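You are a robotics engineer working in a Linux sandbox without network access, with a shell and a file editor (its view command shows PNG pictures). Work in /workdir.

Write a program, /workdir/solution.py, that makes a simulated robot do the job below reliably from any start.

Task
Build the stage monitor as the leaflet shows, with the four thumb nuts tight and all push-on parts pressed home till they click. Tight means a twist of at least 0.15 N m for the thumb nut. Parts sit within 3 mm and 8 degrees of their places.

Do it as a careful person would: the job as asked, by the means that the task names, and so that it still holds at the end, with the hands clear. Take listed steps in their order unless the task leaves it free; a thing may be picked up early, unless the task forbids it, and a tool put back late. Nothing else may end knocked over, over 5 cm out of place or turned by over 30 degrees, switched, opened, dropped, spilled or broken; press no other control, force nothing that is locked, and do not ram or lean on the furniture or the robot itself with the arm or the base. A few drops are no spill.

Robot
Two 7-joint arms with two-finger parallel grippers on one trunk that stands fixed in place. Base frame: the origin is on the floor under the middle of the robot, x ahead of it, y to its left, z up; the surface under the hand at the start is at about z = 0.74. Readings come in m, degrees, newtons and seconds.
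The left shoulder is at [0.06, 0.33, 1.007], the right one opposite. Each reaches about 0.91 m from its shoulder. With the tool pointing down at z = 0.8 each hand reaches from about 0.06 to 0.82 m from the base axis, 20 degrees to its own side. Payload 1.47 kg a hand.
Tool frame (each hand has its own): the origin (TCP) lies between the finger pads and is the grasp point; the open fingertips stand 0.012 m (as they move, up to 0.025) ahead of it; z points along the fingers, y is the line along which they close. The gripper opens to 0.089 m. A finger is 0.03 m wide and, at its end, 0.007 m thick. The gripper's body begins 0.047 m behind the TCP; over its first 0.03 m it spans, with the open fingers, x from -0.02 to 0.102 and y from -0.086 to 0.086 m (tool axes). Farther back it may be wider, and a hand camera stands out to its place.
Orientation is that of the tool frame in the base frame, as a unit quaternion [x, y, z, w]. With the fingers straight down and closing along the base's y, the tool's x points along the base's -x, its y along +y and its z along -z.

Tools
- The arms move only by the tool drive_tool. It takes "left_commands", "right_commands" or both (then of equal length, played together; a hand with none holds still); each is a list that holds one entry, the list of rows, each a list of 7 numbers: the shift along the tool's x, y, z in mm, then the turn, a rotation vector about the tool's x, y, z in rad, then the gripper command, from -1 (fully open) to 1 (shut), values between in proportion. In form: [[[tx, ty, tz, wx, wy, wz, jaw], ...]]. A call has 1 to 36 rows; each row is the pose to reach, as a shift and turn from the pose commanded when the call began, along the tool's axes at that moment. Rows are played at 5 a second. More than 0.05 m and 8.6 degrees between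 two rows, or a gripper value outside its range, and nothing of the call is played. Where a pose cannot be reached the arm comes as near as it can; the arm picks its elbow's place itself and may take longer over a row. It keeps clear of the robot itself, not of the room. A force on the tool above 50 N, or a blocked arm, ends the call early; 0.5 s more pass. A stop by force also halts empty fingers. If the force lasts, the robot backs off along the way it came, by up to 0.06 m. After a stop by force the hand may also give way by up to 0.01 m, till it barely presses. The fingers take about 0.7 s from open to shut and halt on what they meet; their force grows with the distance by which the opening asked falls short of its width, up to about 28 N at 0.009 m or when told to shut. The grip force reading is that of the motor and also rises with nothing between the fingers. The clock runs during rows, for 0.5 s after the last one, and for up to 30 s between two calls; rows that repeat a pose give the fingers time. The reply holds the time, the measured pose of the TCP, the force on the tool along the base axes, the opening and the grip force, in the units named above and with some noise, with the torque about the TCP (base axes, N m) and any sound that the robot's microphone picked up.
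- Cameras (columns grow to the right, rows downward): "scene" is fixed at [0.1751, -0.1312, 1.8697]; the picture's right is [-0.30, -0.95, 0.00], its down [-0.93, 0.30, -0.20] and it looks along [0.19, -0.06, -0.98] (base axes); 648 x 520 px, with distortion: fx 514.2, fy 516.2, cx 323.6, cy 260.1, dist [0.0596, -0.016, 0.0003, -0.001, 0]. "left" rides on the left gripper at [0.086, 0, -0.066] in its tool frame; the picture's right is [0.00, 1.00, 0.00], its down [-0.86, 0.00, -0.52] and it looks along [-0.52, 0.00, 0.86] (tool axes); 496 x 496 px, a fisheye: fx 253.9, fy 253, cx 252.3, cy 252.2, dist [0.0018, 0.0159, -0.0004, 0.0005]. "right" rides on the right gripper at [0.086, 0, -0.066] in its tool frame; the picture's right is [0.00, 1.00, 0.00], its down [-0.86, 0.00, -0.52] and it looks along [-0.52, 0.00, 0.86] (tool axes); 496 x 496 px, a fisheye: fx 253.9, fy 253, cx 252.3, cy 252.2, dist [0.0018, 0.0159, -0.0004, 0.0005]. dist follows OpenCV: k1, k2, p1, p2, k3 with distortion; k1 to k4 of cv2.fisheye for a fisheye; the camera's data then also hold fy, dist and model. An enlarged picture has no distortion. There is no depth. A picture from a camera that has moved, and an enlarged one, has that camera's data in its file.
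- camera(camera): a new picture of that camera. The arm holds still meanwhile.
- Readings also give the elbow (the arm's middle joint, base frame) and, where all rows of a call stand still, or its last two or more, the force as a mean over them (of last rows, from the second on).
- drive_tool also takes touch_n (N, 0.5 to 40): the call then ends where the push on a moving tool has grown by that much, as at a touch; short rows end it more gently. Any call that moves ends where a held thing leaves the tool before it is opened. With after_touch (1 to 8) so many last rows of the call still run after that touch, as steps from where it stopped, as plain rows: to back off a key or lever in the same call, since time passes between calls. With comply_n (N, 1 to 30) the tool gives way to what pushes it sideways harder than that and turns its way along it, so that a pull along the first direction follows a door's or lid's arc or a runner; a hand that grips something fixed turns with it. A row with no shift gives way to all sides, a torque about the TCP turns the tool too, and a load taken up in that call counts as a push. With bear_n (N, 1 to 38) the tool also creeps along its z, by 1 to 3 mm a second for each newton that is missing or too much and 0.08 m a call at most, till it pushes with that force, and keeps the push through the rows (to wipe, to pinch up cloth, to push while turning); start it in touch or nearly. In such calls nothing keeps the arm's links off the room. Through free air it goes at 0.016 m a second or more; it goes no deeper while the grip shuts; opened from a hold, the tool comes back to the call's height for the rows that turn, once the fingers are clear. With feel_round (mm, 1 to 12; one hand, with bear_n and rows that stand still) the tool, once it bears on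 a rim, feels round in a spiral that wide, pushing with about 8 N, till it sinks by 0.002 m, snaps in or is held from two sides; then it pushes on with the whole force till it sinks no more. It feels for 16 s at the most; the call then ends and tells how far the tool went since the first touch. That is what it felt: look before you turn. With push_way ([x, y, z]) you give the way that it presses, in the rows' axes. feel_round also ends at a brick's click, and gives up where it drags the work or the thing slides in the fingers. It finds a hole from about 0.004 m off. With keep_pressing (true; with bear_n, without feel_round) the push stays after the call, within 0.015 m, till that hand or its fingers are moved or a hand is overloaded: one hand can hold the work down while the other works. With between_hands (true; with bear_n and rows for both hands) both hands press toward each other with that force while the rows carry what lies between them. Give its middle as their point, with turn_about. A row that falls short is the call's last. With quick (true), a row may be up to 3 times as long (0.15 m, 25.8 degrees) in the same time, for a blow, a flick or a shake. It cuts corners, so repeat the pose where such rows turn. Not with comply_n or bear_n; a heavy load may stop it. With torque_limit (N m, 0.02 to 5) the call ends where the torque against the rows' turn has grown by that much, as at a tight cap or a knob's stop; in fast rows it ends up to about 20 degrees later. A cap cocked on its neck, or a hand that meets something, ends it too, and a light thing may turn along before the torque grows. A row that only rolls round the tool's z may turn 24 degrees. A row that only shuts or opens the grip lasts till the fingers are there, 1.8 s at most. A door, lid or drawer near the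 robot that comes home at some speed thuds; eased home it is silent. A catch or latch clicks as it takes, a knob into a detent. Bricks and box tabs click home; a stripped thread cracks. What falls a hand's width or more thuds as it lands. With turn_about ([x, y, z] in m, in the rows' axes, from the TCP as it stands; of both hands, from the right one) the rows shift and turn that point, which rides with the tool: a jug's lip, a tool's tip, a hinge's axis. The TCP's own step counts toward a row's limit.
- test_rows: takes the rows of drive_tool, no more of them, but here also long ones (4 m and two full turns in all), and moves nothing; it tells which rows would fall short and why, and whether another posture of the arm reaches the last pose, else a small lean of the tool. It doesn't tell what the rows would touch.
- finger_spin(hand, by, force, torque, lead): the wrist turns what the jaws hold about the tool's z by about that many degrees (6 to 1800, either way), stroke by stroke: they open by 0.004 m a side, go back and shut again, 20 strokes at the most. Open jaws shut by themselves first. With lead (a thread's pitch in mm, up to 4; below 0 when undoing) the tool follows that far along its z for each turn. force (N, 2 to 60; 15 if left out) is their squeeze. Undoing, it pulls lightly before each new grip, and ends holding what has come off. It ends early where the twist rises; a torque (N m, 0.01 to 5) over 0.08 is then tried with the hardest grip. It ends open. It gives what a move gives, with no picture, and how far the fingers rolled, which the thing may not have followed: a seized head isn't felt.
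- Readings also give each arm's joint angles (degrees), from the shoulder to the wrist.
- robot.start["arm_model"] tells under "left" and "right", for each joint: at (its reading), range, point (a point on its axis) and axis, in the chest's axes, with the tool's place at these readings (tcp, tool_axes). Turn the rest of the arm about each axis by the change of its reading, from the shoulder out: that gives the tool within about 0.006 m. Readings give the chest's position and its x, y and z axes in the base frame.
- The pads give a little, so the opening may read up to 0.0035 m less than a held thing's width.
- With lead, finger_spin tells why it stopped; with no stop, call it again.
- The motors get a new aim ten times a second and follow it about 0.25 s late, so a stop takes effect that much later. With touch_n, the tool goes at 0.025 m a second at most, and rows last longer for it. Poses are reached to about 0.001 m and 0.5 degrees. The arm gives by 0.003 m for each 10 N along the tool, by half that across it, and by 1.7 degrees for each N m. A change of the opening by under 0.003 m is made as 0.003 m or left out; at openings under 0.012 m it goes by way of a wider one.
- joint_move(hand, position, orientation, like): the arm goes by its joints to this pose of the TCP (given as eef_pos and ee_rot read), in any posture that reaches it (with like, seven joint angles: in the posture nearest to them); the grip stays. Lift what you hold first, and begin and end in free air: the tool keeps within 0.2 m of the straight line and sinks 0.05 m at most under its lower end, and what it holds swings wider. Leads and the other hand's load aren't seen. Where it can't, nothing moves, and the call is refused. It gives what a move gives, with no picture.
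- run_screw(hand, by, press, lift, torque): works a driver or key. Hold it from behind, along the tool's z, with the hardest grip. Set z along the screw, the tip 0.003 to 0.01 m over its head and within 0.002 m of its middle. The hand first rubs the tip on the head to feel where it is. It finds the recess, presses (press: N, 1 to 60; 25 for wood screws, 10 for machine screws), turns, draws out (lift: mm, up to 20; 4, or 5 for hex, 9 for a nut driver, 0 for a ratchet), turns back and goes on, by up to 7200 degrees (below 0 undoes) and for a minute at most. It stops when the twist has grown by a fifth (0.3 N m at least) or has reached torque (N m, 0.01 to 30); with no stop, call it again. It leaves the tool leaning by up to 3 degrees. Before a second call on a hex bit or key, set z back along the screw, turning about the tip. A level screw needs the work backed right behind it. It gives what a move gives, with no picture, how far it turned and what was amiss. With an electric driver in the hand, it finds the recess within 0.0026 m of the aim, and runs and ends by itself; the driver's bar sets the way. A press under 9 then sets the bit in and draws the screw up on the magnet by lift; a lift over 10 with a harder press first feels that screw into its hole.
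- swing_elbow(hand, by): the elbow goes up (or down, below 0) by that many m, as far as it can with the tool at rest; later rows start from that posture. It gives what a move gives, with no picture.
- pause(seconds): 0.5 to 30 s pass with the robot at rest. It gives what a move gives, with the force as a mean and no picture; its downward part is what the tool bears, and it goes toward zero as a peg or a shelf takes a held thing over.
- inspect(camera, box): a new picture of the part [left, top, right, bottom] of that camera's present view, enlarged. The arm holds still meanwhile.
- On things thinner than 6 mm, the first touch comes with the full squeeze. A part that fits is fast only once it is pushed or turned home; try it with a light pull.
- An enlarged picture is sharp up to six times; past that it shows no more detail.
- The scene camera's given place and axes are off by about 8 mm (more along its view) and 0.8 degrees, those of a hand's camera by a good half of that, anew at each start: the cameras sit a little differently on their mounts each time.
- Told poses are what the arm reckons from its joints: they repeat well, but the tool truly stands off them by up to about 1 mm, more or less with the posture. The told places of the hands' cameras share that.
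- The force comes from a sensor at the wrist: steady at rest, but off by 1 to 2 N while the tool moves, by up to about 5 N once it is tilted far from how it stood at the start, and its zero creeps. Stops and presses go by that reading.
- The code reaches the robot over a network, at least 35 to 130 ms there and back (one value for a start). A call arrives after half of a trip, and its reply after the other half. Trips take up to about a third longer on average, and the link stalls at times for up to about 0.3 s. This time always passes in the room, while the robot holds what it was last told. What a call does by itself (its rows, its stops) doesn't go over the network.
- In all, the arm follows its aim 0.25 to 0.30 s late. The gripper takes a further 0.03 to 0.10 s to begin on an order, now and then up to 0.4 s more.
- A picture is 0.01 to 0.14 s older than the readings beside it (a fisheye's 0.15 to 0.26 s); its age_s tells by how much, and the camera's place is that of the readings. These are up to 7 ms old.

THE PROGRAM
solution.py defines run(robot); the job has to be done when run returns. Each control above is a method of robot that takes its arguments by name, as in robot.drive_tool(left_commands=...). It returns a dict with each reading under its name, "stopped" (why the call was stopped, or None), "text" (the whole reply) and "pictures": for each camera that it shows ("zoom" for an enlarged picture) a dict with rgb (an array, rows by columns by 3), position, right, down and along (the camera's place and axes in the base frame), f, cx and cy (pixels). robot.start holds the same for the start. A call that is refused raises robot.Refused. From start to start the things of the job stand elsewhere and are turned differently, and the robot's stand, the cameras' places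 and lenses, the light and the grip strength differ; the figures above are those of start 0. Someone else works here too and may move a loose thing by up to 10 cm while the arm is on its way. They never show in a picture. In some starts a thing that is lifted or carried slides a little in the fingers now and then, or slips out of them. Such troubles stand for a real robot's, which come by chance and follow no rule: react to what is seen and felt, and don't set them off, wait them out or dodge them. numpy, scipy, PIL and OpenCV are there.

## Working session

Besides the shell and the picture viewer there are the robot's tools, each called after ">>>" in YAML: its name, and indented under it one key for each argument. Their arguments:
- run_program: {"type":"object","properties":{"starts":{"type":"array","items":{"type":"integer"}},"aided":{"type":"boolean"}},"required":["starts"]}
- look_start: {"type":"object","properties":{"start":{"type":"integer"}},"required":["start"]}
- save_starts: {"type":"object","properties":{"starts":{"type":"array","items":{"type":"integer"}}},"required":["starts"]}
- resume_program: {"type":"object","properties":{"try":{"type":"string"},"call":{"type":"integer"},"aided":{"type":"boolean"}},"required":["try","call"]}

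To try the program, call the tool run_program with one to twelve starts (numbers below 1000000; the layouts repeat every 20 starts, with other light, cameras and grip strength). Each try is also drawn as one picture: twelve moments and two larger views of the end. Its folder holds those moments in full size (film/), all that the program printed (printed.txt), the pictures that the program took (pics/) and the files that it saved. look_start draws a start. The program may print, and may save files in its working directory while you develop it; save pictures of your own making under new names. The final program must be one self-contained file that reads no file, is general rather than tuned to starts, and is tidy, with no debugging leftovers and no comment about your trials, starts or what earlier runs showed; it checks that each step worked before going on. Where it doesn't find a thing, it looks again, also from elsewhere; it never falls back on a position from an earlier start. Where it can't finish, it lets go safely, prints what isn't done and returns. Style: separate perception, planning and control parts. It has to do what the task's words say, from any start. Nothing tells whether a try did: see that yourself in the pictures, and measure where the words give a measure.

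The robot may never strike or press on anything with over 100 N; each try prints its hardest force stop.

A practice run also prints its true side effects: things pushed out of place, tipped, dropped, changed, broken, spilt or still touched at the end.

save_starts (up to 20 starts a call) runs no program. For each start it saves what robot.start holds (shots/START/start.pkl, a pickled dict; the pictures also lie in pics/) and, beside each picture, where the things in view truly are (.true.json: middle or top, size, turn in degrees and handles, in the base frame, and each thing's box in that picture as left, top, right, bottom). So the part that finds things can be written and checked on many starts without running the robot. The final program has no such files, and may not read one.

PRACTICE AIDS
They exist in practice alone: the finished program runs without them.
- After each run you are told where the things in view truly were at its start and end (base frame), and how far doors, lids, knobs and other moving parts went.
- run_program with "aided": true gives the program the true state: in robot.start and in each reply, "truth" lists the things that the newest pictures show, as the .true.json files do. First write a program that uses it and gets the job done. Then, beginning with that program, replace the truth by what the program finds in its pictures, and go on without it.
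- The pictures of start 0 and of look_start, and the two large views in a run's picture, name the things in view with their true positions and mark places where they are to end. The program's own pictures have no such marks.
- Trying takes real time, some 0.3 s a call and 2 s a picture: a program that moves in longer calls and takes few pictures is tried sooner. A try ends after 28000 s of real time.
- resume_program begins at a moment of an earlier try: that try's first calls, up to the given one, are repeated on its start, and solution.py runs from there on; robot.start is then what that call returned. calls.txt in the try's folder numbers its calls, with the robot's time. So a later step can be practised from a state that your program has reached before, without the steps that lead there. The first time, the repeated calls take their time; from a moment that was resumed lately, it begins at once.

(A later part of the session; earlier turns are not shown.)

View /tmp/a.png

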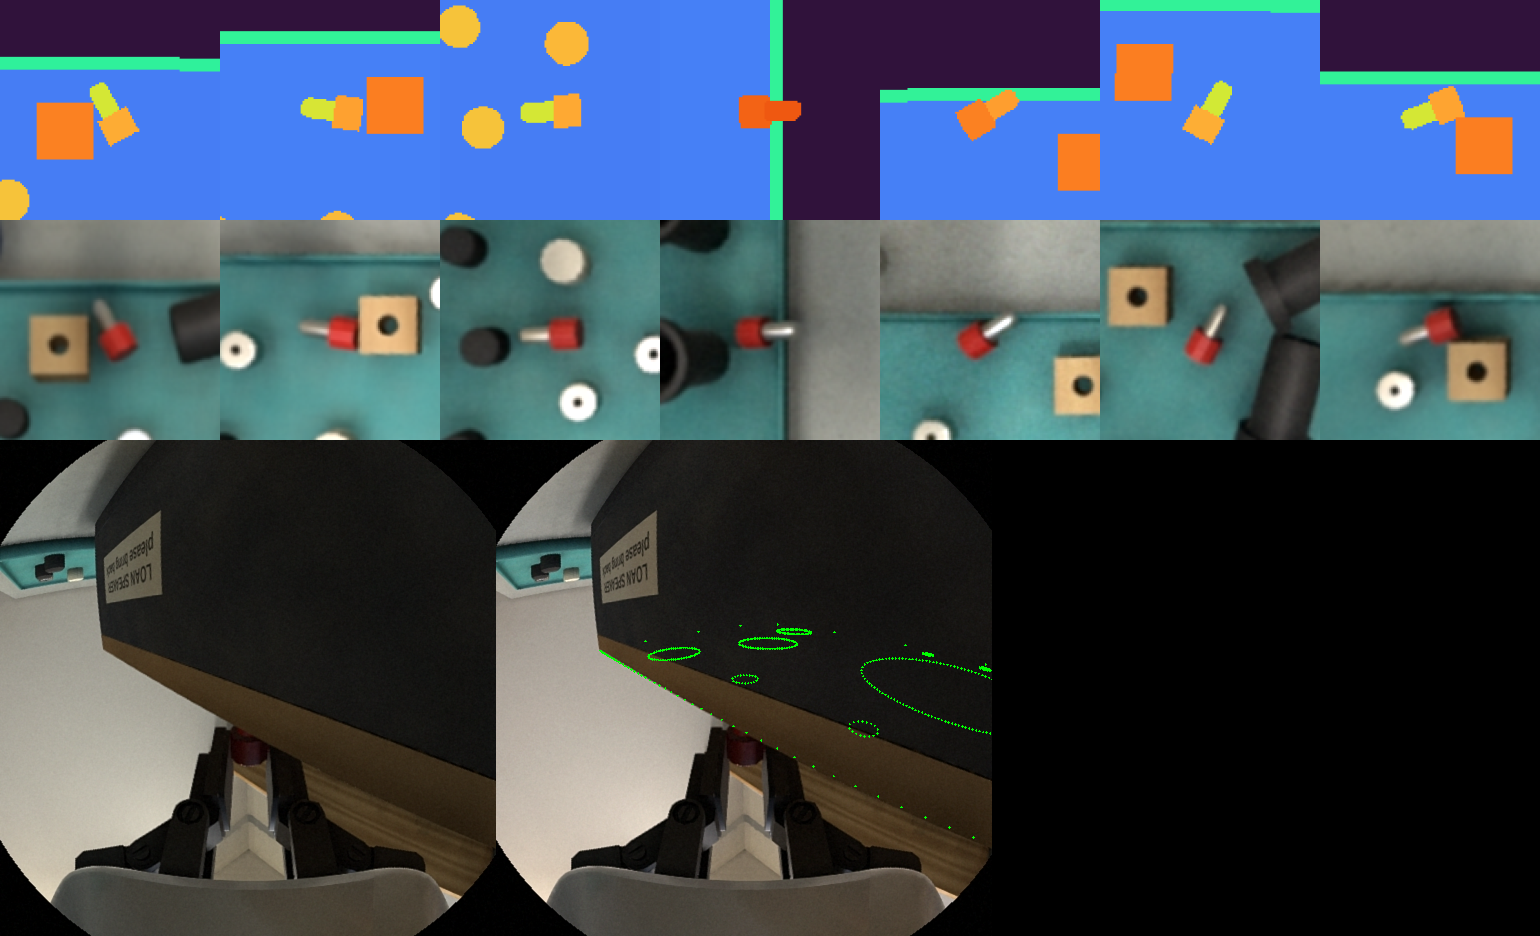

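```bash
cd /workdir; wc -l src/*.py dev/*.py; cat src/a_geometry.py src/b_things.py
```

```text
   111 src/a_geometry.py
   330 src/b_things.py
   201 src/c1_view.py
   147 src/c2_find.py
   191 src/c3_bench.py
    87 src/d1_kin.py
   367 src/d2_plan.py
   181 src/e_hand.py
   150 src/f_scout.py
   336 src/g_job.py
    48 dev/ba.py
   100 dev/base.py
    19 dev/data.py
    19 dev/draw.py
     6 dev/ed.py
    51 dev/exp_collect.py
    31 dev/exp_shape.py
    24 dev/fake.py
    14 dev/mont.py
    75 dev/probe.py
    36 dev/rv.py
  2101 dev/sol.py
    22 dev/t_bar.py
    14 dev/t_board.py
    16 dev/t_cal.py
    46 dev/t_dims.py
    46 dev/t_dims2.py
    19 dev/t_match.py
     7 dev/t_mos.py
    50 dev/t_plan.py
    10 dev/t_relay.py
    23 dev/t_seat.py
    12 dev/t_show.py
    23 dev/t_survey.py
    12 dev/t_tmp.py
    19 dev/t_tray.py
    32 dev/t_ver.py
    84 dev/vis.py
    42 dev/wrap.py
  5102 total
"""Builds the stage monitor of the leaflet with a two-armed robot.

Sections: geometry, the things of the job, perception, planning, control, the job.
Lengths are in metres and angles in degrees unless a name or a factor says otherwise.
"""
import itertools
from dataclasses import dataclass, replace
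from functools import cache, cached_property

import cv2
import numpy as np
from scipy import ndimage
from scipy.spatial import ConvexHull
from scipy.spatial.transform import Rotation

# ======================================================================================
# Geometry
# ======================================================================================

MM = 1e-3
UP = np.array([0.0, 0.0, 1.0])


def unit(vectors):
    vectors = np.asarray(vectors, float)
    return vectors / np.maximum(np.linalg.norm(vectors, axis=-1, keepdims=True), 1e-12)


def turn(rotvec):
    """Rotation matrix of a rotation vector in radians."""
    return cv2.Rodrigues(np.asarray(rotvec, float))[0]


def turn_z(angle):
    return turn(UP * np.radians(angle))


def turn_onto(a, b):
    """The shortest rotation that takes the direction a to the direction b."""
    axis = np.cross(a, b)
    if np.linalg.norm(axis) < 1e-9:
        axis = np.cross(a, np.roll(a, 1) + [0.3, -0.2, 0.1])
    return turn(unit(axis) * np.radians(angle_between(a, b)))


def angle_between(a, b):
    return np.degrees(np.arccos(np.clip(unit(a) @ unit(b), -1, 1)))


def bearing(vector):
    return np.degrees(np.arctan2(vector[1], vector[0]))


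def wrap(angle):
    return (angle + 180) % 360 - 180


def facing(heading, tilt=0.0, roll=0.0):
    """Tool axes with the fingers down and the camera's side toward the heading.

    A positive tilt raises the camera's side; roll leans the tool along its closing line.
    """
    down = turn_z(heading) @ np.diag([1.0, -1.0, -1.0])
    return down @ Rotation.from_euler("yx", [tilt, roll], degrees=True).as_matrix()


class Pose:
    """A place and axes; calling it maps points from its own frame to the outer one."""

    def __init__(self, p=(0, 0, 0), R=np.eye(3)):
        self.p, self.R = np.array(p, float), np.array(R, float)

    def __call__(self, points):
        return np.asarray(points) @ self.R.T + self.p

    def __matmul__(self, other):
        return Pose(self(other.p), self.R @ other.R)

    def local(self, points):
        return (np.asarray(points) - self.p) @ self.R

    def inverse(self):
        return Pose(-self.p @ self.R, self.R.T)

    def shifted(self, shift):
        return Pose(self.p + shift, self.R)

    def at_height(self, z):
        return Pose([self.p[0], self.p[1], z], self.R)

    def nudged(self, twist):
        """Shifted by twist[:3] and turned by twist[3:], both along its own axes."""
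        return self @ Pose(twist[:3], turn(twist[3:6]))

    @property
    def axis(self):
        return self.R[:, 2]

    @property
    def heading(self):
        return bearing(self.R[:, 0])


def line(start, goal, step, swing=8.0):
    """Evenly spaced poses that lead from start to goal."""
    twist = Rotation.from_matrix(start.R.T @ goal.R).as_rotvec()
    count = max(np.linalg.norm(goal.p - start.p) / step, np.degrees(np.linalg.norm(twist)) / swing)
    shares = np.linspace(0, 1, int(count) + 2)[1:]
    return [Pose(start.p + (goal.p - start.p) * s, start.R @ turn(twist * s)) for s in shares]


# ======================================================================================
# The things of the job
# ======================================================================================

TABLE = 0.74
CABINET_TOP = TABLE + 0.1
TRAY_FLOOR = TABLE + 0.005
WOOD = np.array([195.0, 155.0, 105.0])  # pictures are balanced so that the baffle has this colour


@dataclass(frozen=True)
class Tone:
    """Turns colours into a number that is high on one material; 0.1 is a faint step."""
    measure: object
    least: float = -9.0  # the material never reads lower than this
    signed: bool = True  # if not, there are three numbers, and any change in them counts

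    def __neg__(self):
        return Tone(lambda rgb: -self.measure(rgb))


def hue(weights, least):
    """A tone that does not depend on brightness."""
    return Tone(lambda rgb: rgb @ np.float32(weights) / (rgb.sum(-1) + 30), least)


ANY = Tone(lambda rgb: np.log(rgb + 20) / 2, signed=False)
DARK = Tone(lambda rgb: -np.log(rgb.max(-1) + 15) / 2, -2.42)
PALE = Tone(lambda rgb: np.log(rgb.min(-1) + 15) / 2, 2.2)
GLEAM = Tone(lambda rgb: np.maximum(PALE.measure(rgb), 2.33) * 1.5, 3.5)
WOODY = Tone(lambda rgb: rgb @ np.float32([1, 0, -0.5]) / 120, 0.2)
BLUE = hue((0, -1.5, 1.5), 0.1)
RED = hue((1.3, -1.6, 0.3), 0.15)
YELLOW = hue((0.5, 1, -1.5), 0.2)
TEAL = hue((-1.6, 0.8, 0.8), 0.08)


# Shapes are convex pieces, each given by its corners; their arguments are in millimetres.
def ring(radius, z, x=0, y=0, count=48):
    a = np.linspace(0, 2 * np.pi, count, endpoint=False)
    return np.c_[x + radius * np.cos(a), y + radius * np.sin(a), np.full(count, z)] * MM


def drum(*profile, x=0, y=0):
    """A body of revolution through (radius, height) pairs."""
    return np.vstack([ring(radius, z, x, y) for radius, z in profile])


def block(xs, ys, zs):
    return np.array(list(itertools.product(xs, ys, zs))) * MM


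def rod(start, end, radius):
    circle = ring(radius, 0, count=16) @ turn_onto(UP, np.subtract(end, start)).T
    return np.vstack([circle + np.array(point) * MM for point in (start, end)])


def lugged_plate(*heights):
    """The outline that gasket and woofer share."""
    return np.vstack([ring(radius, z, x, y) for z in heights
                      for x, y, radius in [(0, 0, 58), *((x, y, 9) for x, y in LUGS)]])


def bent_bar(radius, foot):
    bend = [(60 + 12 * np.cos(a), 0, 29 + 12 * np.sin(a)) for a in np.linspace(0, np.pi / 2, 3)]
    path = [(72, 0, foot), *bend]
    path += [(-x, y, z) for x, y, z in path[::-1]]
    return [rod(start, end, radius) for start, end in zip(path, path[1:])]


@dataclass
class Patch:
    """Convex pieces whose joint outline shows in a tone."""
    tone: Tone
    pieces: list
    behind: list = ()  # pieces that may hide some of that outline
    slack: float = 1.0  # above 1 for a gleam, whose edges shift with the light
    side: int = 0  # 1 if it shows only from above its top, -1 if only from below that

    def shows_to(self, eye):
        return self.side * (eye[2] - self.pieces[0][:, 2].max()) >= 0


@dataclass(eq=False)
class Kind:
    """A kind of thing, in its own frame: the origin under its middle, z up as it is fitted."""
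    name: str
    patches: list
    solid: list
    lying: list = ()  # other patches, if it looks different on its side
    count: int = 1
    grain: float = 1.3 * MM  # the pixel size at which it is searched for
    symmetry: float = 0  # the turn about z that leaves it alike; 0 for a round thing
    rests: list = ((0, 0),)  # how it is laid out: (tilt about x, mm that a rack lifts it)
    tumbles: list = ((45, 0), (90, 0), (135, 0), (180, 0))  # how it may lie after a fall
    least_support: float = 0.55  # of its outline, for it to be believed
    hold: tuple = ()  # the point, in mm, on which the pads close
    headings: tuple = (0,)  # of the tool as it holds, beyond those that symmetry gives
    width: float = 0  # of what the pads close on
    depth: float = 4.5 * MM  # how far the fingertips reach past the hold
    seats: list = ()  # in mm: a part's places on the cabinet, or a tray's places for the bars
    entry: float = 0  # how far above its seat it begins to engage
    leeway: float = 0  # how far above its seat it may be let go
    proud: float = MM  # how far above its seat it rests till it is fastened
    press_gap: float = None  # the opening at which the fingertips bear on its top
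    side: str = "right"  # of the cabinet, where it is looked for first

    def looks(self, pose):
        return self.lying if self.lying and pose.axis[2] < 0.7 else self.patches

    @cached_property
    def corners(self):
        return np.vstack(self.solid)

    @cached_property
    def middle(self):
        return (self.corners.min(0) + self.corners.max(0)) / 2

    @cached_property
    def core(self):
        """The middle of its longest piece."""
        return max(self.solid, key=lambda piece: np.ptp(piece, axis=0).max()).mean(0)

    @cached_property
    def size(self):
        return np.linalg.norm(self.corners - self.middle, axis=1).max()

    @property
    def play(self):
        """The most that it stands above its seat once it has gone in."""
        return max(self.leeway, self.proud) + 2.5 * MM

    @cached_property
    def seated(self):
        """The kind as it shows in its seat, without what the baffle hides."""
        floor = (-1, -1, -self.seats[0][2] * MM)
        return replace(self, patches=[
            replace(patch, pieces=[np.maximum(piece, floor) for piece in patch.pieces])
            for patch in self.patches])


@dataclass(eq=False)
class Thing:
    kind: Kind
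    pose: Pose
    support: float = 1.0  # the share of its outline that the pictures bear out

    @property
    def middle(self):
        return self.pose(self.kind.middle)

    @property
    def tilt(self):
        return angle_between(self.pose.axis, UP)

    @property
    def pieces(self):
        return [self.pose(piece) for piece in self.kind.solid]

    @property
    def top(self):
        """The middle of its highest part."""
        corners = self.pose(self.kind.corners)
        return corners[corners[:, 2] > corners[:, 2].max() - 0.5 * MM].mean(0)

    def covers(self, points):
        """Which points lie within its extent as seen from above."""
        local, corners = self.pose.local(points)[..., :2], self.kind.corners[:, :2]
        return ((local > corners.min(0)) & (local < corners.max(0))).all(-1)


LUGS = [(-45, -45), (45, 45), (-45, 45), (45, -45)]
STUDS = [(x, y + 62) for x, y in LUGS]
CORNER_PINS = [(-79, -134), (79, -134), (79, 134), (-79, 134)]
HOLES = [(0, 62, 49), (0, -60, 20.5), (-62, -82, 16.2), (62, -82, 16.2), (-66, -14, 5.2),
         (-72, 39, 4.2), (-72, 85, 4.2), (72, 39, 4.2), (72, 85, 4.2)]

CABINET = Kind(
    "cabinet", grain=4 * MM, symmetry=360,
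    patches=[Patch(WOODY, [block((-95, 95), (-150, 150), (0,))]),
             *(Patch(-WOODY, [ring(r, 0, x, y)]) for x, y, r in HOLES)],
    solid=[block((-95, 95), (-150, 150), (-100, 0)), drum((3, 0), (3, 12.5), y=-124),
           *(drum((2.5, 0), (2.5, 17), x=x, y=y) for x, y in STUDS),
           *(drum((4, 0), (4, 8.5), x=x, y=y) for x, y in CORNER_PINS)])

# The leaflet is a tent card; its origin is the middle of the foot that faces the robot.
LEAFLET = Kind("leaflet", [], [block((x - 3, 270), (-215, 215), (0, 2 * x + 40))
                               for x in range(0, 130, 20)])
# Round the cabinet's first place: the strip of table that is worked on, and the far left corner,
# which the hands keep out of.
WORK_AREA = Kind("work area", [], [block((-240, 360), (-650, 490), (0,))])
KEEP_OUT = np.array([(140, 455, 600), (370, 250, 600), (900, 250, 600), (140, 900, 600)]) * MM


def tray(name, tone, racks, seats=()):
    rims = [*(block((-160, 160), (y * 119, y * 125), (0, 12)) for y in (-1, 1)),
            *(block((x * 154, x * 160), (-125, 125), (0, 12)) for x in (-1, 1))]
    return Kind(name, [Patch(tone, [block((-160, 160), (-125, 125), (0, 11))]),
                       *(Patch(-tone, [rack]) for rack in racks)],
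                [block((-160, 160), (-125, 125), (0, 5)), *rims, *racks],
                grain=4 * MM, symmetry=360, seats=seats)


TRAYS = {
    "right": tray("teal tray", TEAL, [block((15, 45), (-100, -70), (5, 24))]),
    "left": tray("yellow tray", YELLOW,
                 [*(block((x - 11, x + 11), (-107, -37), (5, 19)) for x in (-27, 117)),
                  *(block((x - 4, x + 4), (-22, 114), (5, 13)) for x in (-104, -49))],
                 seats=[(45, -50.3, 8), (45, -92.3, 8)])}

TUBE_SOLID = [drum((15, 0), (16, 3), (16, 49)), drum((21, 48.5), (21, 58.5))]
TUBE = Kind(
    "port tube", [Patch(DARK, TUBE_SOLID)], TUBE_SOLID, count=2, grain=2.5 * MM,
    rests=[(0, 0), (84, 0), (180, 0)], tumbles=[(60, 0), (110, 0)],
    hold=(0, 0, 53.5), width=42 * MM, seats=[(-62, -82, -48.5), (62, -82, -48.5)],
    entry=48.5 * MM, leeway=23 * MM, press_gap=30 * MM)

GASKET = Kind(
    "gasket",
    [Patch(RED, [lugged_plate(0, 5)]), Patch(-RED, [ring(48, 5)]),
     *(Patch(ANY, [ring(3.3, 5, x, y)]) for x, y in LUGS)],
    [lugged_plate(0, 5)], grain=2.5 * MM, symmetry=90, rests=[(0, 0), (0, 8)],
    tumbles=[(20, 0), (40, 0)], least_support=0.45,
    hold=(0, 51.5, 2.5), headings=(0, 180), width=11 * MM, depth=3.5 * MM,
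    seats=[(0, 62, 0)], entry=17 * MM, leeway=3 * MM, side="left")

WOOFER_PLUG = drum((11, 45), (11, 64), (8, 71), (2, 74))
WOOFER = Kind(
    "woofer",
    [Patch(DARK, [lugged_plate(47, 50)]), Patch(YELLOW, [ring(38.2, 49.7)], [WOOFER_PLUG]),
     *(Patch(ANY, [ring(3.3, 50, x, y)], [WOOFER_PLUG]) for x, y in LUGS)],
    [lugged_plate(46, 50), drum((30, 0), (46, 46)), WOOFER_PLUG], grain=2.5 * MM, symmetry=90,
    tumbles=[(20, 0), (40, 0), (60, 0)], least_support=0.45,
    hold=(0, 0, 58), headings=range(0, 90, 15), width=22 * MM, depth=6 * MM,
    seats=[(0, 62, -41)], entry=41 * MM, leeway=2 * MM, side="left")

NUT_SOLID = [drum((10, 0), (10, 10.8), (9.5, 11.7))]
NUT = Kind(
    "thumb nut",
    [*(Patch(ANY, [ring(radius, z)], side=side)
       for z, side in ((11.7, 1), (0, -1)) for radius in (9.6, 2.7)), Patch(ANY, NUT_SOLID)],
    NUT_SOLID, count=4, grain=1.1 * MM, tumbles=[(45, 0), (90, 0)],
    hold=(0, 0, 7.5), width=21 * MM, depth=4 * MM, seats=[(x, y, 8.5) for x, y in STUDS],
    entry=8.5 * MM, leeway=4.5 * MM, proud=4.4 * MM, press_gap=0)

TWEETER_BODY = drum((18.5, 0), (18.5, 17.5))
TWEETER_FLANGE = drum((25, 17.5), (25, 28), (23.7, 29.7))
TWEETER = Kind(
    "tweeter",
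    [Patch(ANY, [ring(23.7, 29.7)], side=1),
     Patch(DARK, [drum((12, 29.7), (10.4, 32.2), (6, 35), (0.5, 36))], side=1),
     Patch(DARK, [TWEETER_BODY], [TWEETER_FLANGE * (1.04, 1.04, 1)], side=1),
     Patch(DARK, [TWEETER_BODY], side=-1), Patch(ANY, [TWEETER_FLANGE], [TWEETER_BODY], side=-1)],
    [TWEETER_BODY, TWEETER_FLANGE], grain=1.8 * MM,
    tumbles=[(35, 0), (70, 0), (100, 0), (135, 0), (170, 0)],
    hold=(0, 0, 24), width=50 * MM, depth=5 * MM, seats=[(0, -60, -19)], entry=19 * MM,
    leeway=8 * MM, press_gap=32 * MM)

HORN_SOLID = [drum((28.8, 0), (29, 24.2))]
HORN = Kind(
    "horn", [Patch(BLUE, HORN_SOLID)], HORN_SOLID, grain=2 * MM, hold=(0, 0, 16),
    width=58 * MM, depth=7 * MM, seats=[(0, -60, 0)], entry=16 * MM, leeway=6 * MM,
    proud=2 * MM, press_gap=47 * MM)

BAR_SOLID = [*bent_bar(5, 13), *(drum((2, 0), (4, 4), (4, 11), x=x) for x in (-72, 72)),
             *(drum((7, 11), (7, 13), x=x) for x in (-72, 72))]
BAR = Kind(
    "guard bar",
    [Patch(ANY, BAR_SOLID[3:4], BAR_SOLID[2:5:2]),
     Patch(ANY, [*BAR_SOLID[:3], BAR_SOLID[10]], BAR_SOLID[3:4]),
     Patch(ANY, [*BAR_SOLID[4:7], BAR_SOLID[9]], BAR_SOLID[3:4])],
    BAR_SOLID, count=2, grain=2 * MM, symmetry=180,
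    lying=[Patch(GLEAM, bent_bar(2.7, 3), slack=2), Patch(ANY, BAR_SOLID[7:], BAR_SOLID[:7], 1.3)],
    rests=[(94, 0), (110, 0)], tumbles=[(70, 0), (130, 0)], least_support=0.4,
    hold=(30, 0, 41), headings=(0, 180), width=10 * MM, depth=7 * MM,
    seats=[(0, 39, -11), (0, 85, -11)], entry=11 * MM, leeway=6 * MM, proud=1.5 * MM,
    press_gap=0, side="left")

FUSE_CAP, FUSE_STEM = drum((8.5, 18.2), (8.5, 32)), drum((3, 0), (5, 3), (5, 18.2))
FUSE = Kind(
    "fuse", [Patch(RED, [FUSE_CAP]), Patch(ANY, [FUSE_STEM], [drum((9.5, 17.2), (9.5, 32))])],
    [FUSE_CAP, FUSE_STEM], rests=[(0, 1), (88, 0)], tumbles=[(60, 0), (110, 0), (180, 0)],
    least_support=0.62, hold=(0, 0, 25), width=17 * MM, seats=[(-66, -14, -18)],
    entry=18 * MM, leeway=9 * MM, proud=6.5 * MM, press_gap=0)

KNOB_SOLID = [drum((11.5, 0), (11.5, 16.3))]
KNOB = Kind(
    "level knob",
    [Patch(PALE, [ring(11.4, 16.3)], side=1), Patch(ANY, KNOB_SOLID),
     *(Patch(ANY, [ring(radius, 0)], side=-1) for radius in (11.4, 3.3))], KNOB_SOLID,
    hold=(0, 0, 10), width=23 * MM, depth=5 * MM, seats=[(0, -124, 2)],
    entry=10.5 * MM, leeway=4 * MM, proud=1.5 * MM, press_gap=0)

BUMPER_SOLID = [drum((11.1, 0), (11, 8.5), (10.7, 13.3), (4, 16))]
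BUMPER = Kind(
    "bumper", [Patch(DARK, BUMPER_SOLID)], BUMPER_SOLID, count=4, least_support=0.62,
    hold=(0, 0, 8), width=22 * MM, seats=[(x, y, 0) for x, y in CORNER_PINS],
    entry=8.5 * MM, leeway=2.5 * MM, press_gap=0)

LEAFLET_ORDER = [TUBE, GASKET, WOOFER, NUT, TWEETER, HORN, BAR, FUSE, KNOB, BUMPER]
SEARCH_ORDER = [WOOFER, GASKET, BAR, HORN, TUBE, TWEETER, FUSE, NUT, KNOB, BUMPER]

FULL_GAP = 0.0889
LENS = np.array([0.086, 0, -0.066])  # in the tool's frame, as are the pieces below
HAND_BODY = [
    np.vstack([block((-22, 27), (-54, 54), (-45,)), block((-40, 40), (-50, 50), (-150,))]),
    drum((42, -150), (42, -185)), drum((42, -185), (60, -215), (60, -290)),
    block((-61, -30), (-22, 22), (-79, -122)),
    np.vstack([block((68, 108), (-19, 19), (-80,)), block((92,), (-19, 19), (-62, -102)),
               block((35,), (-8, 8), (-112, -130))])]


def fingertip(gap):
    """How far the fingertips stand ahead of the TCP; they swing on 55 mm links."""
    return np.sqrt(0.055 ** 2 - (gap / 2 - 0.009) ** 2) - 0.03


def finger_pieces(gap):
    """Convex pieces that cover both fingers."""
    y, z = gap / 2 / MM, fingertip(gap) / MM
    pad = block((-15, 15), (y, y + 7), (z, z - 42))
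    backing = block((-9, 9), (y, y + 14), (z - 8, z - 42))
    inner_link = np.vstack([block((-16, 16), (y + 2, y + 16), (z - 40,)),
                            block((-16, 16), (10, 28), (-60,))])
    outer_link = np.vstack([block((-8, 8), (y + 6, y + 18), (z - 42,)),
                            block((-8, 8), (40, 54 + 0.75 * y), (z - 66, z - 82))])
    return [piece * (1, side, 1) for piece in (pad, backing, inner_link, outer_link)
            for side in (1, -1)]
```

```bash
cd /workdir; cat src/d2_plan.py
```

```text
class Relief:
    """The height of everything on the table, on a grid of millimetres."""

    CORNER, SHAPE = np.array([0.0, -1.0]), (1500, 1000)
    MARGIN_COSTS = {1: 3.0, 3: 1.0, 5: 0.3, 9: 0.0}  # of passing things so many mm away

    def __init__(self, pieces):
        heights = np.full(self.SHAPE, TABLE, np.float32)
        for piece in sorted(pieces, key=lambda piece: piece[:, 2].max()):
            hull = cv2.convexHull(np.int32((piece[:, :2] - self.CORNER) / MM * 16))
            cv2.fillConvexPoly(heights, hull, float(piece[:, 2].max()), shift=4)
        self.heights = heights
        self.widened = {
            margin: cv2.dilate(heights, cv2.getStructuringElement(cv2.MORPH_ELLIPSE, (2 * margin + 1,) * 2))
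            for margin in self.MARGIN_COSTS}

    def cells(self, points):
        columns, rows = np.moveaxis(np.rint((points[..., :2] - self.CORNER) / MM).astype(int), -1, 0)
        return np.clip(rows, 0, self.SHAPE[0] - 1), np.clip(columns, 0, self.SHAPE[1] - 1)

    def lifts(self, poses, shape):
        """For each margin and pose, how far the shape must be lifted to be clear of everything."""
        points = np.array([pose(shape) for pose in poses])
        cells = self.cells(points)
        return np.array([(heights[cells] - points[..., 2]).max(1)
                         for heights in self.widened.values()])

    def room(self, level):
        """For each cell, how far it is from anything that stands higher than the level."""
        return cv2.distanceTransform(np.uint8(self.heights < level + 2 * MM), cv2.DIST_L2, 5) * MM

    def free_spot(self, tray):
        """The point of a tray's floor that is farthest from everything in it."""
        points = tray.pose(block(range(-110, 61, 5), range(-90, 91, 5), (5,)))
        return points[self.room(TRAY_FLOOR)[self.cells(points)].argmax()]


def skin(pieces, spacing):
    """Points all over the surfaces of convex pieces, about that far apart."""
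    points = []
    for piece in pieces:
        for a, b, c in piece[ConvexHull(piece, qhull_options="QJ").simplices]:
            n = int(np.linalg.norm([b - a, c - b, a - c], axis=1).max() / spacing) + 1
            points += [a + (b - a) * i / n + (c - a) * j / n
                       for i in range(n + 1) for j in range(n + 1 - i)]
    points = np.array(points)
    return points[np.unique(np.rint(points / spacing * 1.5), axis=0, return_index=True)[1]]


@cache
def hand_shape(*gaps):
    """Points on the hand with its fingers at each of the openings."""
    fingers = [finger_pieces(gap) for gap in gaps]
    return np.vstack([skin(HAND_BODY, 0.018), *(skin(pieces[4:], 0.012) for pieces in fingers),
                      *(skin(pieces[:4], 0.007) for pieces in fingers),
                      *(piece for pieces in fingers for piece in pieces)])


@dataclass
class Grip:
    """A way to hold a thing: the tool's pose in its frame, and the opening round it."""
    tool: Pose
    gap: float
    cost: float


@dataclass
class Stance:
    """A place for the tool of one side, which has to stay higher by lift to be clear."""
    side: str
    tool: Pose
    joints: np.ndarray
    lift: float
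    cost: float


@dataclass
class Move:
    """A way for one hand to take a thing from one place to another."""
    thing: Thing
    grip: Grip
    pick: Stance
    put: Stance
    cost: float

    @property
    def aim(self):
        """The thing's pose at the end."""
        return self.put.tool @ self.pick.tool.inverse() @ self.thing.pose


def gripping(kind, axes, hold, offset=0.0, depth=None):
    """The tool's pose with the hold on its pads, offset along x and depth behind the tips."""
    on_pad = (offset, 0, fingertip(kind.width) - (kind.depth if depth is None else depth))
    return Pose(np.array(hold) * MM - axes @ on_pad, axes)


def grips(thing):
    """The ways to hold a thing as it lies, the surest first."""
    kind, found = thing.kind, []
    lying = 45 < thing.tilt < 135
    base = 90 if lying else 0 if thing.tilt < 45 else 180
    for heading, lean, side, offset, deeper, spare in itertools.product(
            kind.headings, (0, 12, -12, 25, -25, 40, 55), (1, -1) if lying else (1,),
            (0, 4, -4, 8, -8, 11, -11), (0, 4) if lying else (0, -2.5, -4.7), (10, 6)):
        tool = gripping(kind, facing(heading, lean + side * base), kind.hold,
                        offset * MM, kind.depth + deeper * MM)
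        cost = (abs(lean) / (80 if lying else 12) + (offset / 11) ** 2 * (0.6 if lying else 1.5)
                + (0.1 if deeper > 0 else deeper ** 2 / (5 if kind is GASKET else 10))
                + (10 - spare) * 0.2 + (0.8 if side < 0 else 0))
        found.append(Grip(tool, kind.width + spare * MM, cost))
    return sorted(found, key=lambda grip: grip.cost)


def flat_grips(bar):
    """The ways to take a lying bar from above, with its legs toward the tool's -y."""
    axes = facing(bar.pose.heading)
    axes = bar.pose.R.T @ (axes if axes[:, 1] @ bar.pose.axis > 0 else turn_z(180) @ axes)
    found = [Grip(gripping(BAR, axes, (along * np.sign(axes[0, 0]), 0, BAR.hold[2]), 0, depth * MM),
                  BAR.width + spare * MM, abs(along - 22) / 25 + (7 - depth) / 4 + (10 - spare) * 0.2)
             for along in (22, 32, 42, -22, -32, -42) for depth in (7, 4, 2.5) for spare in (10, 6)]
    return sorted(found, key=lambda grip: grip.cost)


def alike(kind, pose):
    """The poses that the kind's symmetry makes the same as this one."""
    if not kind.symmetry and abs(pose.axis[2]) < 0.9:
        level = unit(np.cross(UP, pose.axis))
        pose = Pose(pose.p, np.transpose([level, np.cross(pose.axis, level), pose.axis]))
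    return [pose @ Pose(R=turn_z(angle)) for angle in range(0, 360, kind.symmetry or 15)]


def stances(arm, relief, tools, shape, leeway=0.0, slant=0.12):
    """Those of the tool's poses in which the shape is clear, if lifted by leeway at most.

    slant is the sine of the steepest closing line that is allowed.
    """
    tools = [tool for tool in tools if abs(tool.R[2, 1]) < slant and tool.axis[2] < 0.2]
    if not tools:
        return []
    lifts = np.maximum(relief.lifts(tools, shape) + 0.8 * MM, 0)
    costs = np.array([*Relief.MARGIN_COSTS.values()])[:, None] + lifts / max(leeway, MM)
    costs[lifts > leeway] = np.inf
    clear = [(tool, lifts[costs[:, k].argmin(), k], costs[:, k].min())
             for k, tool in enumerate(tools) if np.isfinite(costs[:, k].min())]
    if not clear:
        return []
    joints, strain = arm.postures([tool.shifted(UP * rise) for rise in (0, 0.07) for tool, _, _ in clear])
    strain = strain.reshape(2, -1).max(0)
    strain[~(abs(joints[:len(clear), 6] - joints[len(clear):, 6]) < 60)] = np.inf
    return [Stance(arm.side, tool, q, lift, cost + load)
            for (tool, lift, cost), q, load in zip(clear, joints, strain) if np.isfinite(load)]


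def sight_line(thing, grip):
    """Points between the camera and a thing that is about to be gripped, in the tool's frame."""
    hold = grip.tool.local(np.array(thing.kind.hold) * MM)
    return np.linspace(hold, LENS - (0, 0, 0.025), 16)[3:]


def arch_over(heights):
    """The lowest heights that are nowhere under the given ones and have no dip."""
    count = len(heights)
    corners = ConvexHull(np.r_[np.c_[np.arange(count), heights], [[0, 0], [count - 1, 0]]]).vertices
    corners = np.sort(corners[corners < count])
    return np.interp(np.arange(count), corners, heights[corners])


class Planner:
    """Chooses hands, grips and ways that keep clear of what the bench is known to hold."""

    def __init__(self, arms, bench):
        self.arms, self.bench = arms, bench
        self.chance, self.daring = np.random.default_rng(0), 0.0

    def whim(self):
        """A random cost that grows with daring, so that a failed way is not tried over and over."""
        return self.daring * self.chance.random()

    def sides(self, point):
        """The hands in the order of their nearness to a point, each with a cost for using it."""
        across = self.bench.cabinet.local(point)[1]
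        near, far = ("left", "right") if across > 0 else ("right", "left")
        return {near: 0.0, far: 2.0} if abs(across) < 0.22 else {near: 0.0}

    def move(self, thing, goal, leeway, relief, bound):
        """The cheapest way, at less cost than bound, to take the thing to the goal in one grip."""
        kind, found = thing.kind, None
        for grip in grips(thing):
            for side, cost in self.sides(thing.middle).items():
                if grip.cost + cost > bound - 0.3:
                    break
                arm, shape = self.arms[side], hand_shape(kind.width, grip.gap)
                picks = stances(arm, relief, [pose @ grip.tool for pose in alike(kind, thing.pose)],
                                np.vstack([shape, sight_line(thing, grip)]), 1.2 * MM,
                                slant=0.6 if kind.symmetry else 0.12)
                puts = picks and stances(arm, relief, [pose @ grip.tool for pose in alike(kind, goal)],
                                         shape, leeway)
                for stance in picks + puts:
                    stance.cost += self.whim()
                for pick, put in itertools.product(picks, puts):
                    total = (grip.cost + cost + pick.cost + put.cost
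                             + abs(pick.joints - put.joints).max() / 400)
                    if total < bound:
                        found, bound = Move(thing, grip, pick, put, total), total
        return found

    def to_seat(self, things, seat):
        """The best way to take one of the things straight to the seat, or None."""
        found, bound = None, 8 + 3 * self.daring
        for thing in things:
            relief = Relief(self.bench.pieces(without=thing))
            if move := self.move(thing, seat, thing.kind.leeway, relief, bound):
                found, bound = move, move.cost
        return found

    def detour(self, thing, seat):
        """A move to a free spot from which the thing is easier to take to its seat, or None.

        A thing that is upside down may need two of these.
        """
        kind, found, bound = thing.kind, None, np.inf
        relief = Relief(self.bench.pieces(without=thing))
        rests = [(tilt, lift) for tilt, lift in (*kind.rests, *kind.tumbles)
                 if not lift and (tilt == 0 or 65 < tilt < 100)]
        for tray in sorted(self.bench.trays.values(), key=lambda tray: TRAYS[kind.side] is not tray.kind):
            spot = relief.free_spot(tray)
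            for rest in rests:
                poses = list(resting_poses(kind, rest, spot))
                for pose in poses[::len(poses) // 8 or 1]:
                    first = self.move(thing, pose, 3 * MM, relief, min(bound, 12))
                    second = first and self.move(Thing(kind, pose), seat, kind.leeway, relief,
                                                 min(bound - first.cost, 6))
                    if second:
                        found, bound = first, first.cost + second.cost
                    elif thing.tilt > 135:
                        found = found or first
            if found:
                break
        return found

    def free_stance(self, side, tool):
        joints, strain = self.arms[side].postures([tool])
        return Stance(side, tool, joints[0], 0, strain[0])

    def relay(self, bar, seat):
        """Two moves for a lying bar: one hand holds it up, the other takes it to its seat."""
        relief = Relief(self.bench.pieces(without=bar))
        giver = next(iter(self.sides(bar.middle)))
        taker, heading = ("right", 0) if giver == "left" else ("left", 180)
        offer = self.free_stance(giver, Pose(MEETING, facing(heading, roll=-45)))
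        for grip in sorted(flat_grips(bar), key=lambda grip: grip.cost + self.whim()):
            picks = stances(self.arms[giver], relief, [bar.pose @ grip.tool],
                            hand_shape(BAR.width, grip.gap), (0.5 + self.daring) * MM)
            if not picks:
                continue
            offered = Thing(BAR, offer.tool @ grip.tool.inverse())
            hold = (-BAR.hold[0] * np.sign(grip.tool.p[0]), 0, BAR.hold[2])
            other = Grip(gripping(BAR, facing(180 if grip.tool.R[0, 0] > 0 else 0), hold), 0.02, 0)
            take = self.free_stance(taker, offered.pose @ other.tool)
            puts = stances(self.arms[taker], relief, [pose @ other.tool for pose in alike(BAR, seat)],
                           hand_shape(BAR.width, other.gap), BAR.leeway)
            if puts and np.isfinite(offer.cost + take.cost):
                put = min(puts, key=lambda put: put.cost + abs(put.joints - take.joints).max() / 400)
                return Move(bar, grip, picks[0], offer, 0), Move(offered, other, take, put, 0)
        return None

    def spare_place(self, side, thing, held):
        """A free spot for a thing as it is held, and the arm's joint angles above that."""
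        spot = Relief(self.bench.pieces()).free_spot(self.bench.trays[TRAYS[side]])
        foot = np.r_[thing.middle[:2], thing.pose(thing.kind.corners)[:, 2].min()]
        pose = thing.pose.shifted(spot - foot)
        return pose, self.gate(side, pose @ held.inverse(), 0)[1]

    def drag(self, thing):
        """A stance with the fingertips on a hemmed-in thing, and a shift that frees it; or None."""
        relief = Relief(self.bench.pieces(without=thing))
        body = thing.pose(skin(thing.kind.solid, 0.004))
        room, shares = relief.room(self.bench.level(thing.middle)), np.linspace(0.2, 1, 5)

        def cost(shift):
            way = body + shares[:, None, None] * shift
            blocked = (relief.heights[relief.cells(way)] > way[..., 2] + 2 * MM).mean()
            rolling = np.linalg.norm(np.cross(unit(shift), thing.pose.axis))
            return (100 * blocked + rolling + np.linalg.norm(shift) / 0.05 + self.whim()
                    - min(room[relief.cells(way[-1])].min(), 0.025) / 0.005)

        shifts = [turn_z(heading) @ (length, 0, 0)
                  for heading in range(0, 360, 15) for length in (0.02, 0.035, 0.05)]
        shifts = [shift for shift in shifts if self.bench.area.covers(thing.middle + 2 * shift)]
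        arm, shape = self.arms[next(iter(self.sides(thing.middle)))], hand_shape(0)
        for shift in sorted(shifts, key=cost)[:8]:
            for offset in sorted(itertools.product((0, 6, -6, 11, -11), (0, 4, -4)), key=np.linalg.norm):
                tools = [Pose(thing.top, facing(heading)) @ Pose((*np.multiply(offset, MM), -fingertip(0)))
                         for heading in range(0, 360, 15)]
                for stance in sorted(stances(arm, relief, tools, shape), key=lambda stance: stance.cost):
                    way = [stance.tool.shifted(share * shift - UP * MM) for share in shares]
                    if relief.lifts(way, shape)[0].max() < 0:
                        return stance, shift
        return None

    def pressing(self, kind, place, side):
        """The best stance with the fingertips on a part that is home, if need be of the other side."""
        seat, relief = self.bench.seat(place), Relief(self.bench.pieces())
        top = seat(UP * kind.corners[:, 2].max()) + UP * fingertip(kind.press_gap)
        tools = [Pose(top, facing(seat.heading + heading)) for heading in range(0, 360, 15)]
        shape = hand_shape(kind.press_gap) - (0, 0, MM)
        found = [stance for arm in self.arms.values() for stance in stances(arm, relief, tools, shape)]
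        if not found:
            raise Mishap("the fingers cannot get onto it")
        return min(found, key=lambda stance: stance.cost + 1.5 * (stance.side != side) + self.whim())

    def route(self, side, start, joints, goal, goal_joints, shape):
        """Poses that carry the shape from start to goal, low but clear of everything between.

        The way bows toward the shoulder as far as the arm's reach needs.
        """
        arm = self.arms[side]
        count = 3 * int(max(np.linalg.norm(goal.p - start.p) / 0.03,
                            np.linalg.norm(goal_joints - joints) / 6) + 2) + 1
        postures = np.linspace(joints, goal_joints, count)
        turns = arm.forward(postures)[1]
        turns[[0, -1]] = start.R, goal.R
        relief = Relief([piece for piece in self.bench.pieces() if piece[:, 2].max() < 1.1])
        bulge = np.outer(np.sin(np.linspace(0, np.pi, count)), unit((arm.shoulder - goal.p) * (1, 1, 0)))

        def bowed(bow):
            places = np.linspace(start.p, goal.p, count) + bow * bulge
            lifts = relief.lifts(list(map(Pose, places, turns)), shape)[-1] + 0.012
            places[:, 2] = arch_over(places[:, 2] + np.maximum(lifts, 0))
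            return places[::3]

        def shortfalls(places):
            return np.isinf(arm.strain(arm.solve(places, turns[::3], postures[::3]))).sum()

        places = bowed(0)
        if shortfalls(places):
            places = min(map(bowed, np.arange(0, 0.17, 0.04)), key=shortfalls)
        corners = [start, *map(Pose, places, turns[::3]), goal]
        return [pose for a, b in zip(corners, corners[1:]) for pose in line(a, b, 0.04)]

    def gate(self, side, pose, gap):
        """A reachable pose like this one, high enough to swing to, and its joint angles."""
        arm = self.arms[side]
        pose = pose.shifted(UP * max(SWING_HEIGHT - pose(hand_shape(gap))[:, 2].min(), 0))
        inward = unit((arm.shoulder - pose.p) * (1, 1, 0))
        found = arm.easiest([pose.shifted(inward * distance) for distance in np.arange(0, 0.2, 0.025)])
        if found is None:
            raise Mishap(f"the {side} hand cannot get there")
        return found

    def parking(self, side):
        """A pose that leaves the cabinet and the far tray to the other hand, and its joint angles."""
        middle = self.bench.cabinet.p[1] if self.bench.cabinet else -0.2
        return self.gate(side, Pose((0.3, middle - 0.43 * self.arms[side].mirror, 1.05), facing(180)), 0)

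    def vantage(self, side, target, heading, height):
        """A pose that looks down on the target, leaning as far as need be, and its joints; or None."""
        arm, R = self.arms[side], facing(heading)
        axis = np.cross(unit((target - arm.shoulder) * (1, 1, 0)), UP)
        leans = [turn(axis * np.radians(lean)) for lean in range(0, 41, 8)]
        poses = [Pose(target + lean @ (UP * (height - target[2]) / lean[2, 2] - 0.02 * R[:, 0]), lean @ R)
                 for lean in leans]
        lifts = Relief(self.bench.pieces()).lifts(poses, hand_shape(0, FULL_GAP))[-1]
        return arm.easiest([pose for pose, lift in zip(poses, lifts) if lift < -0.03])
```

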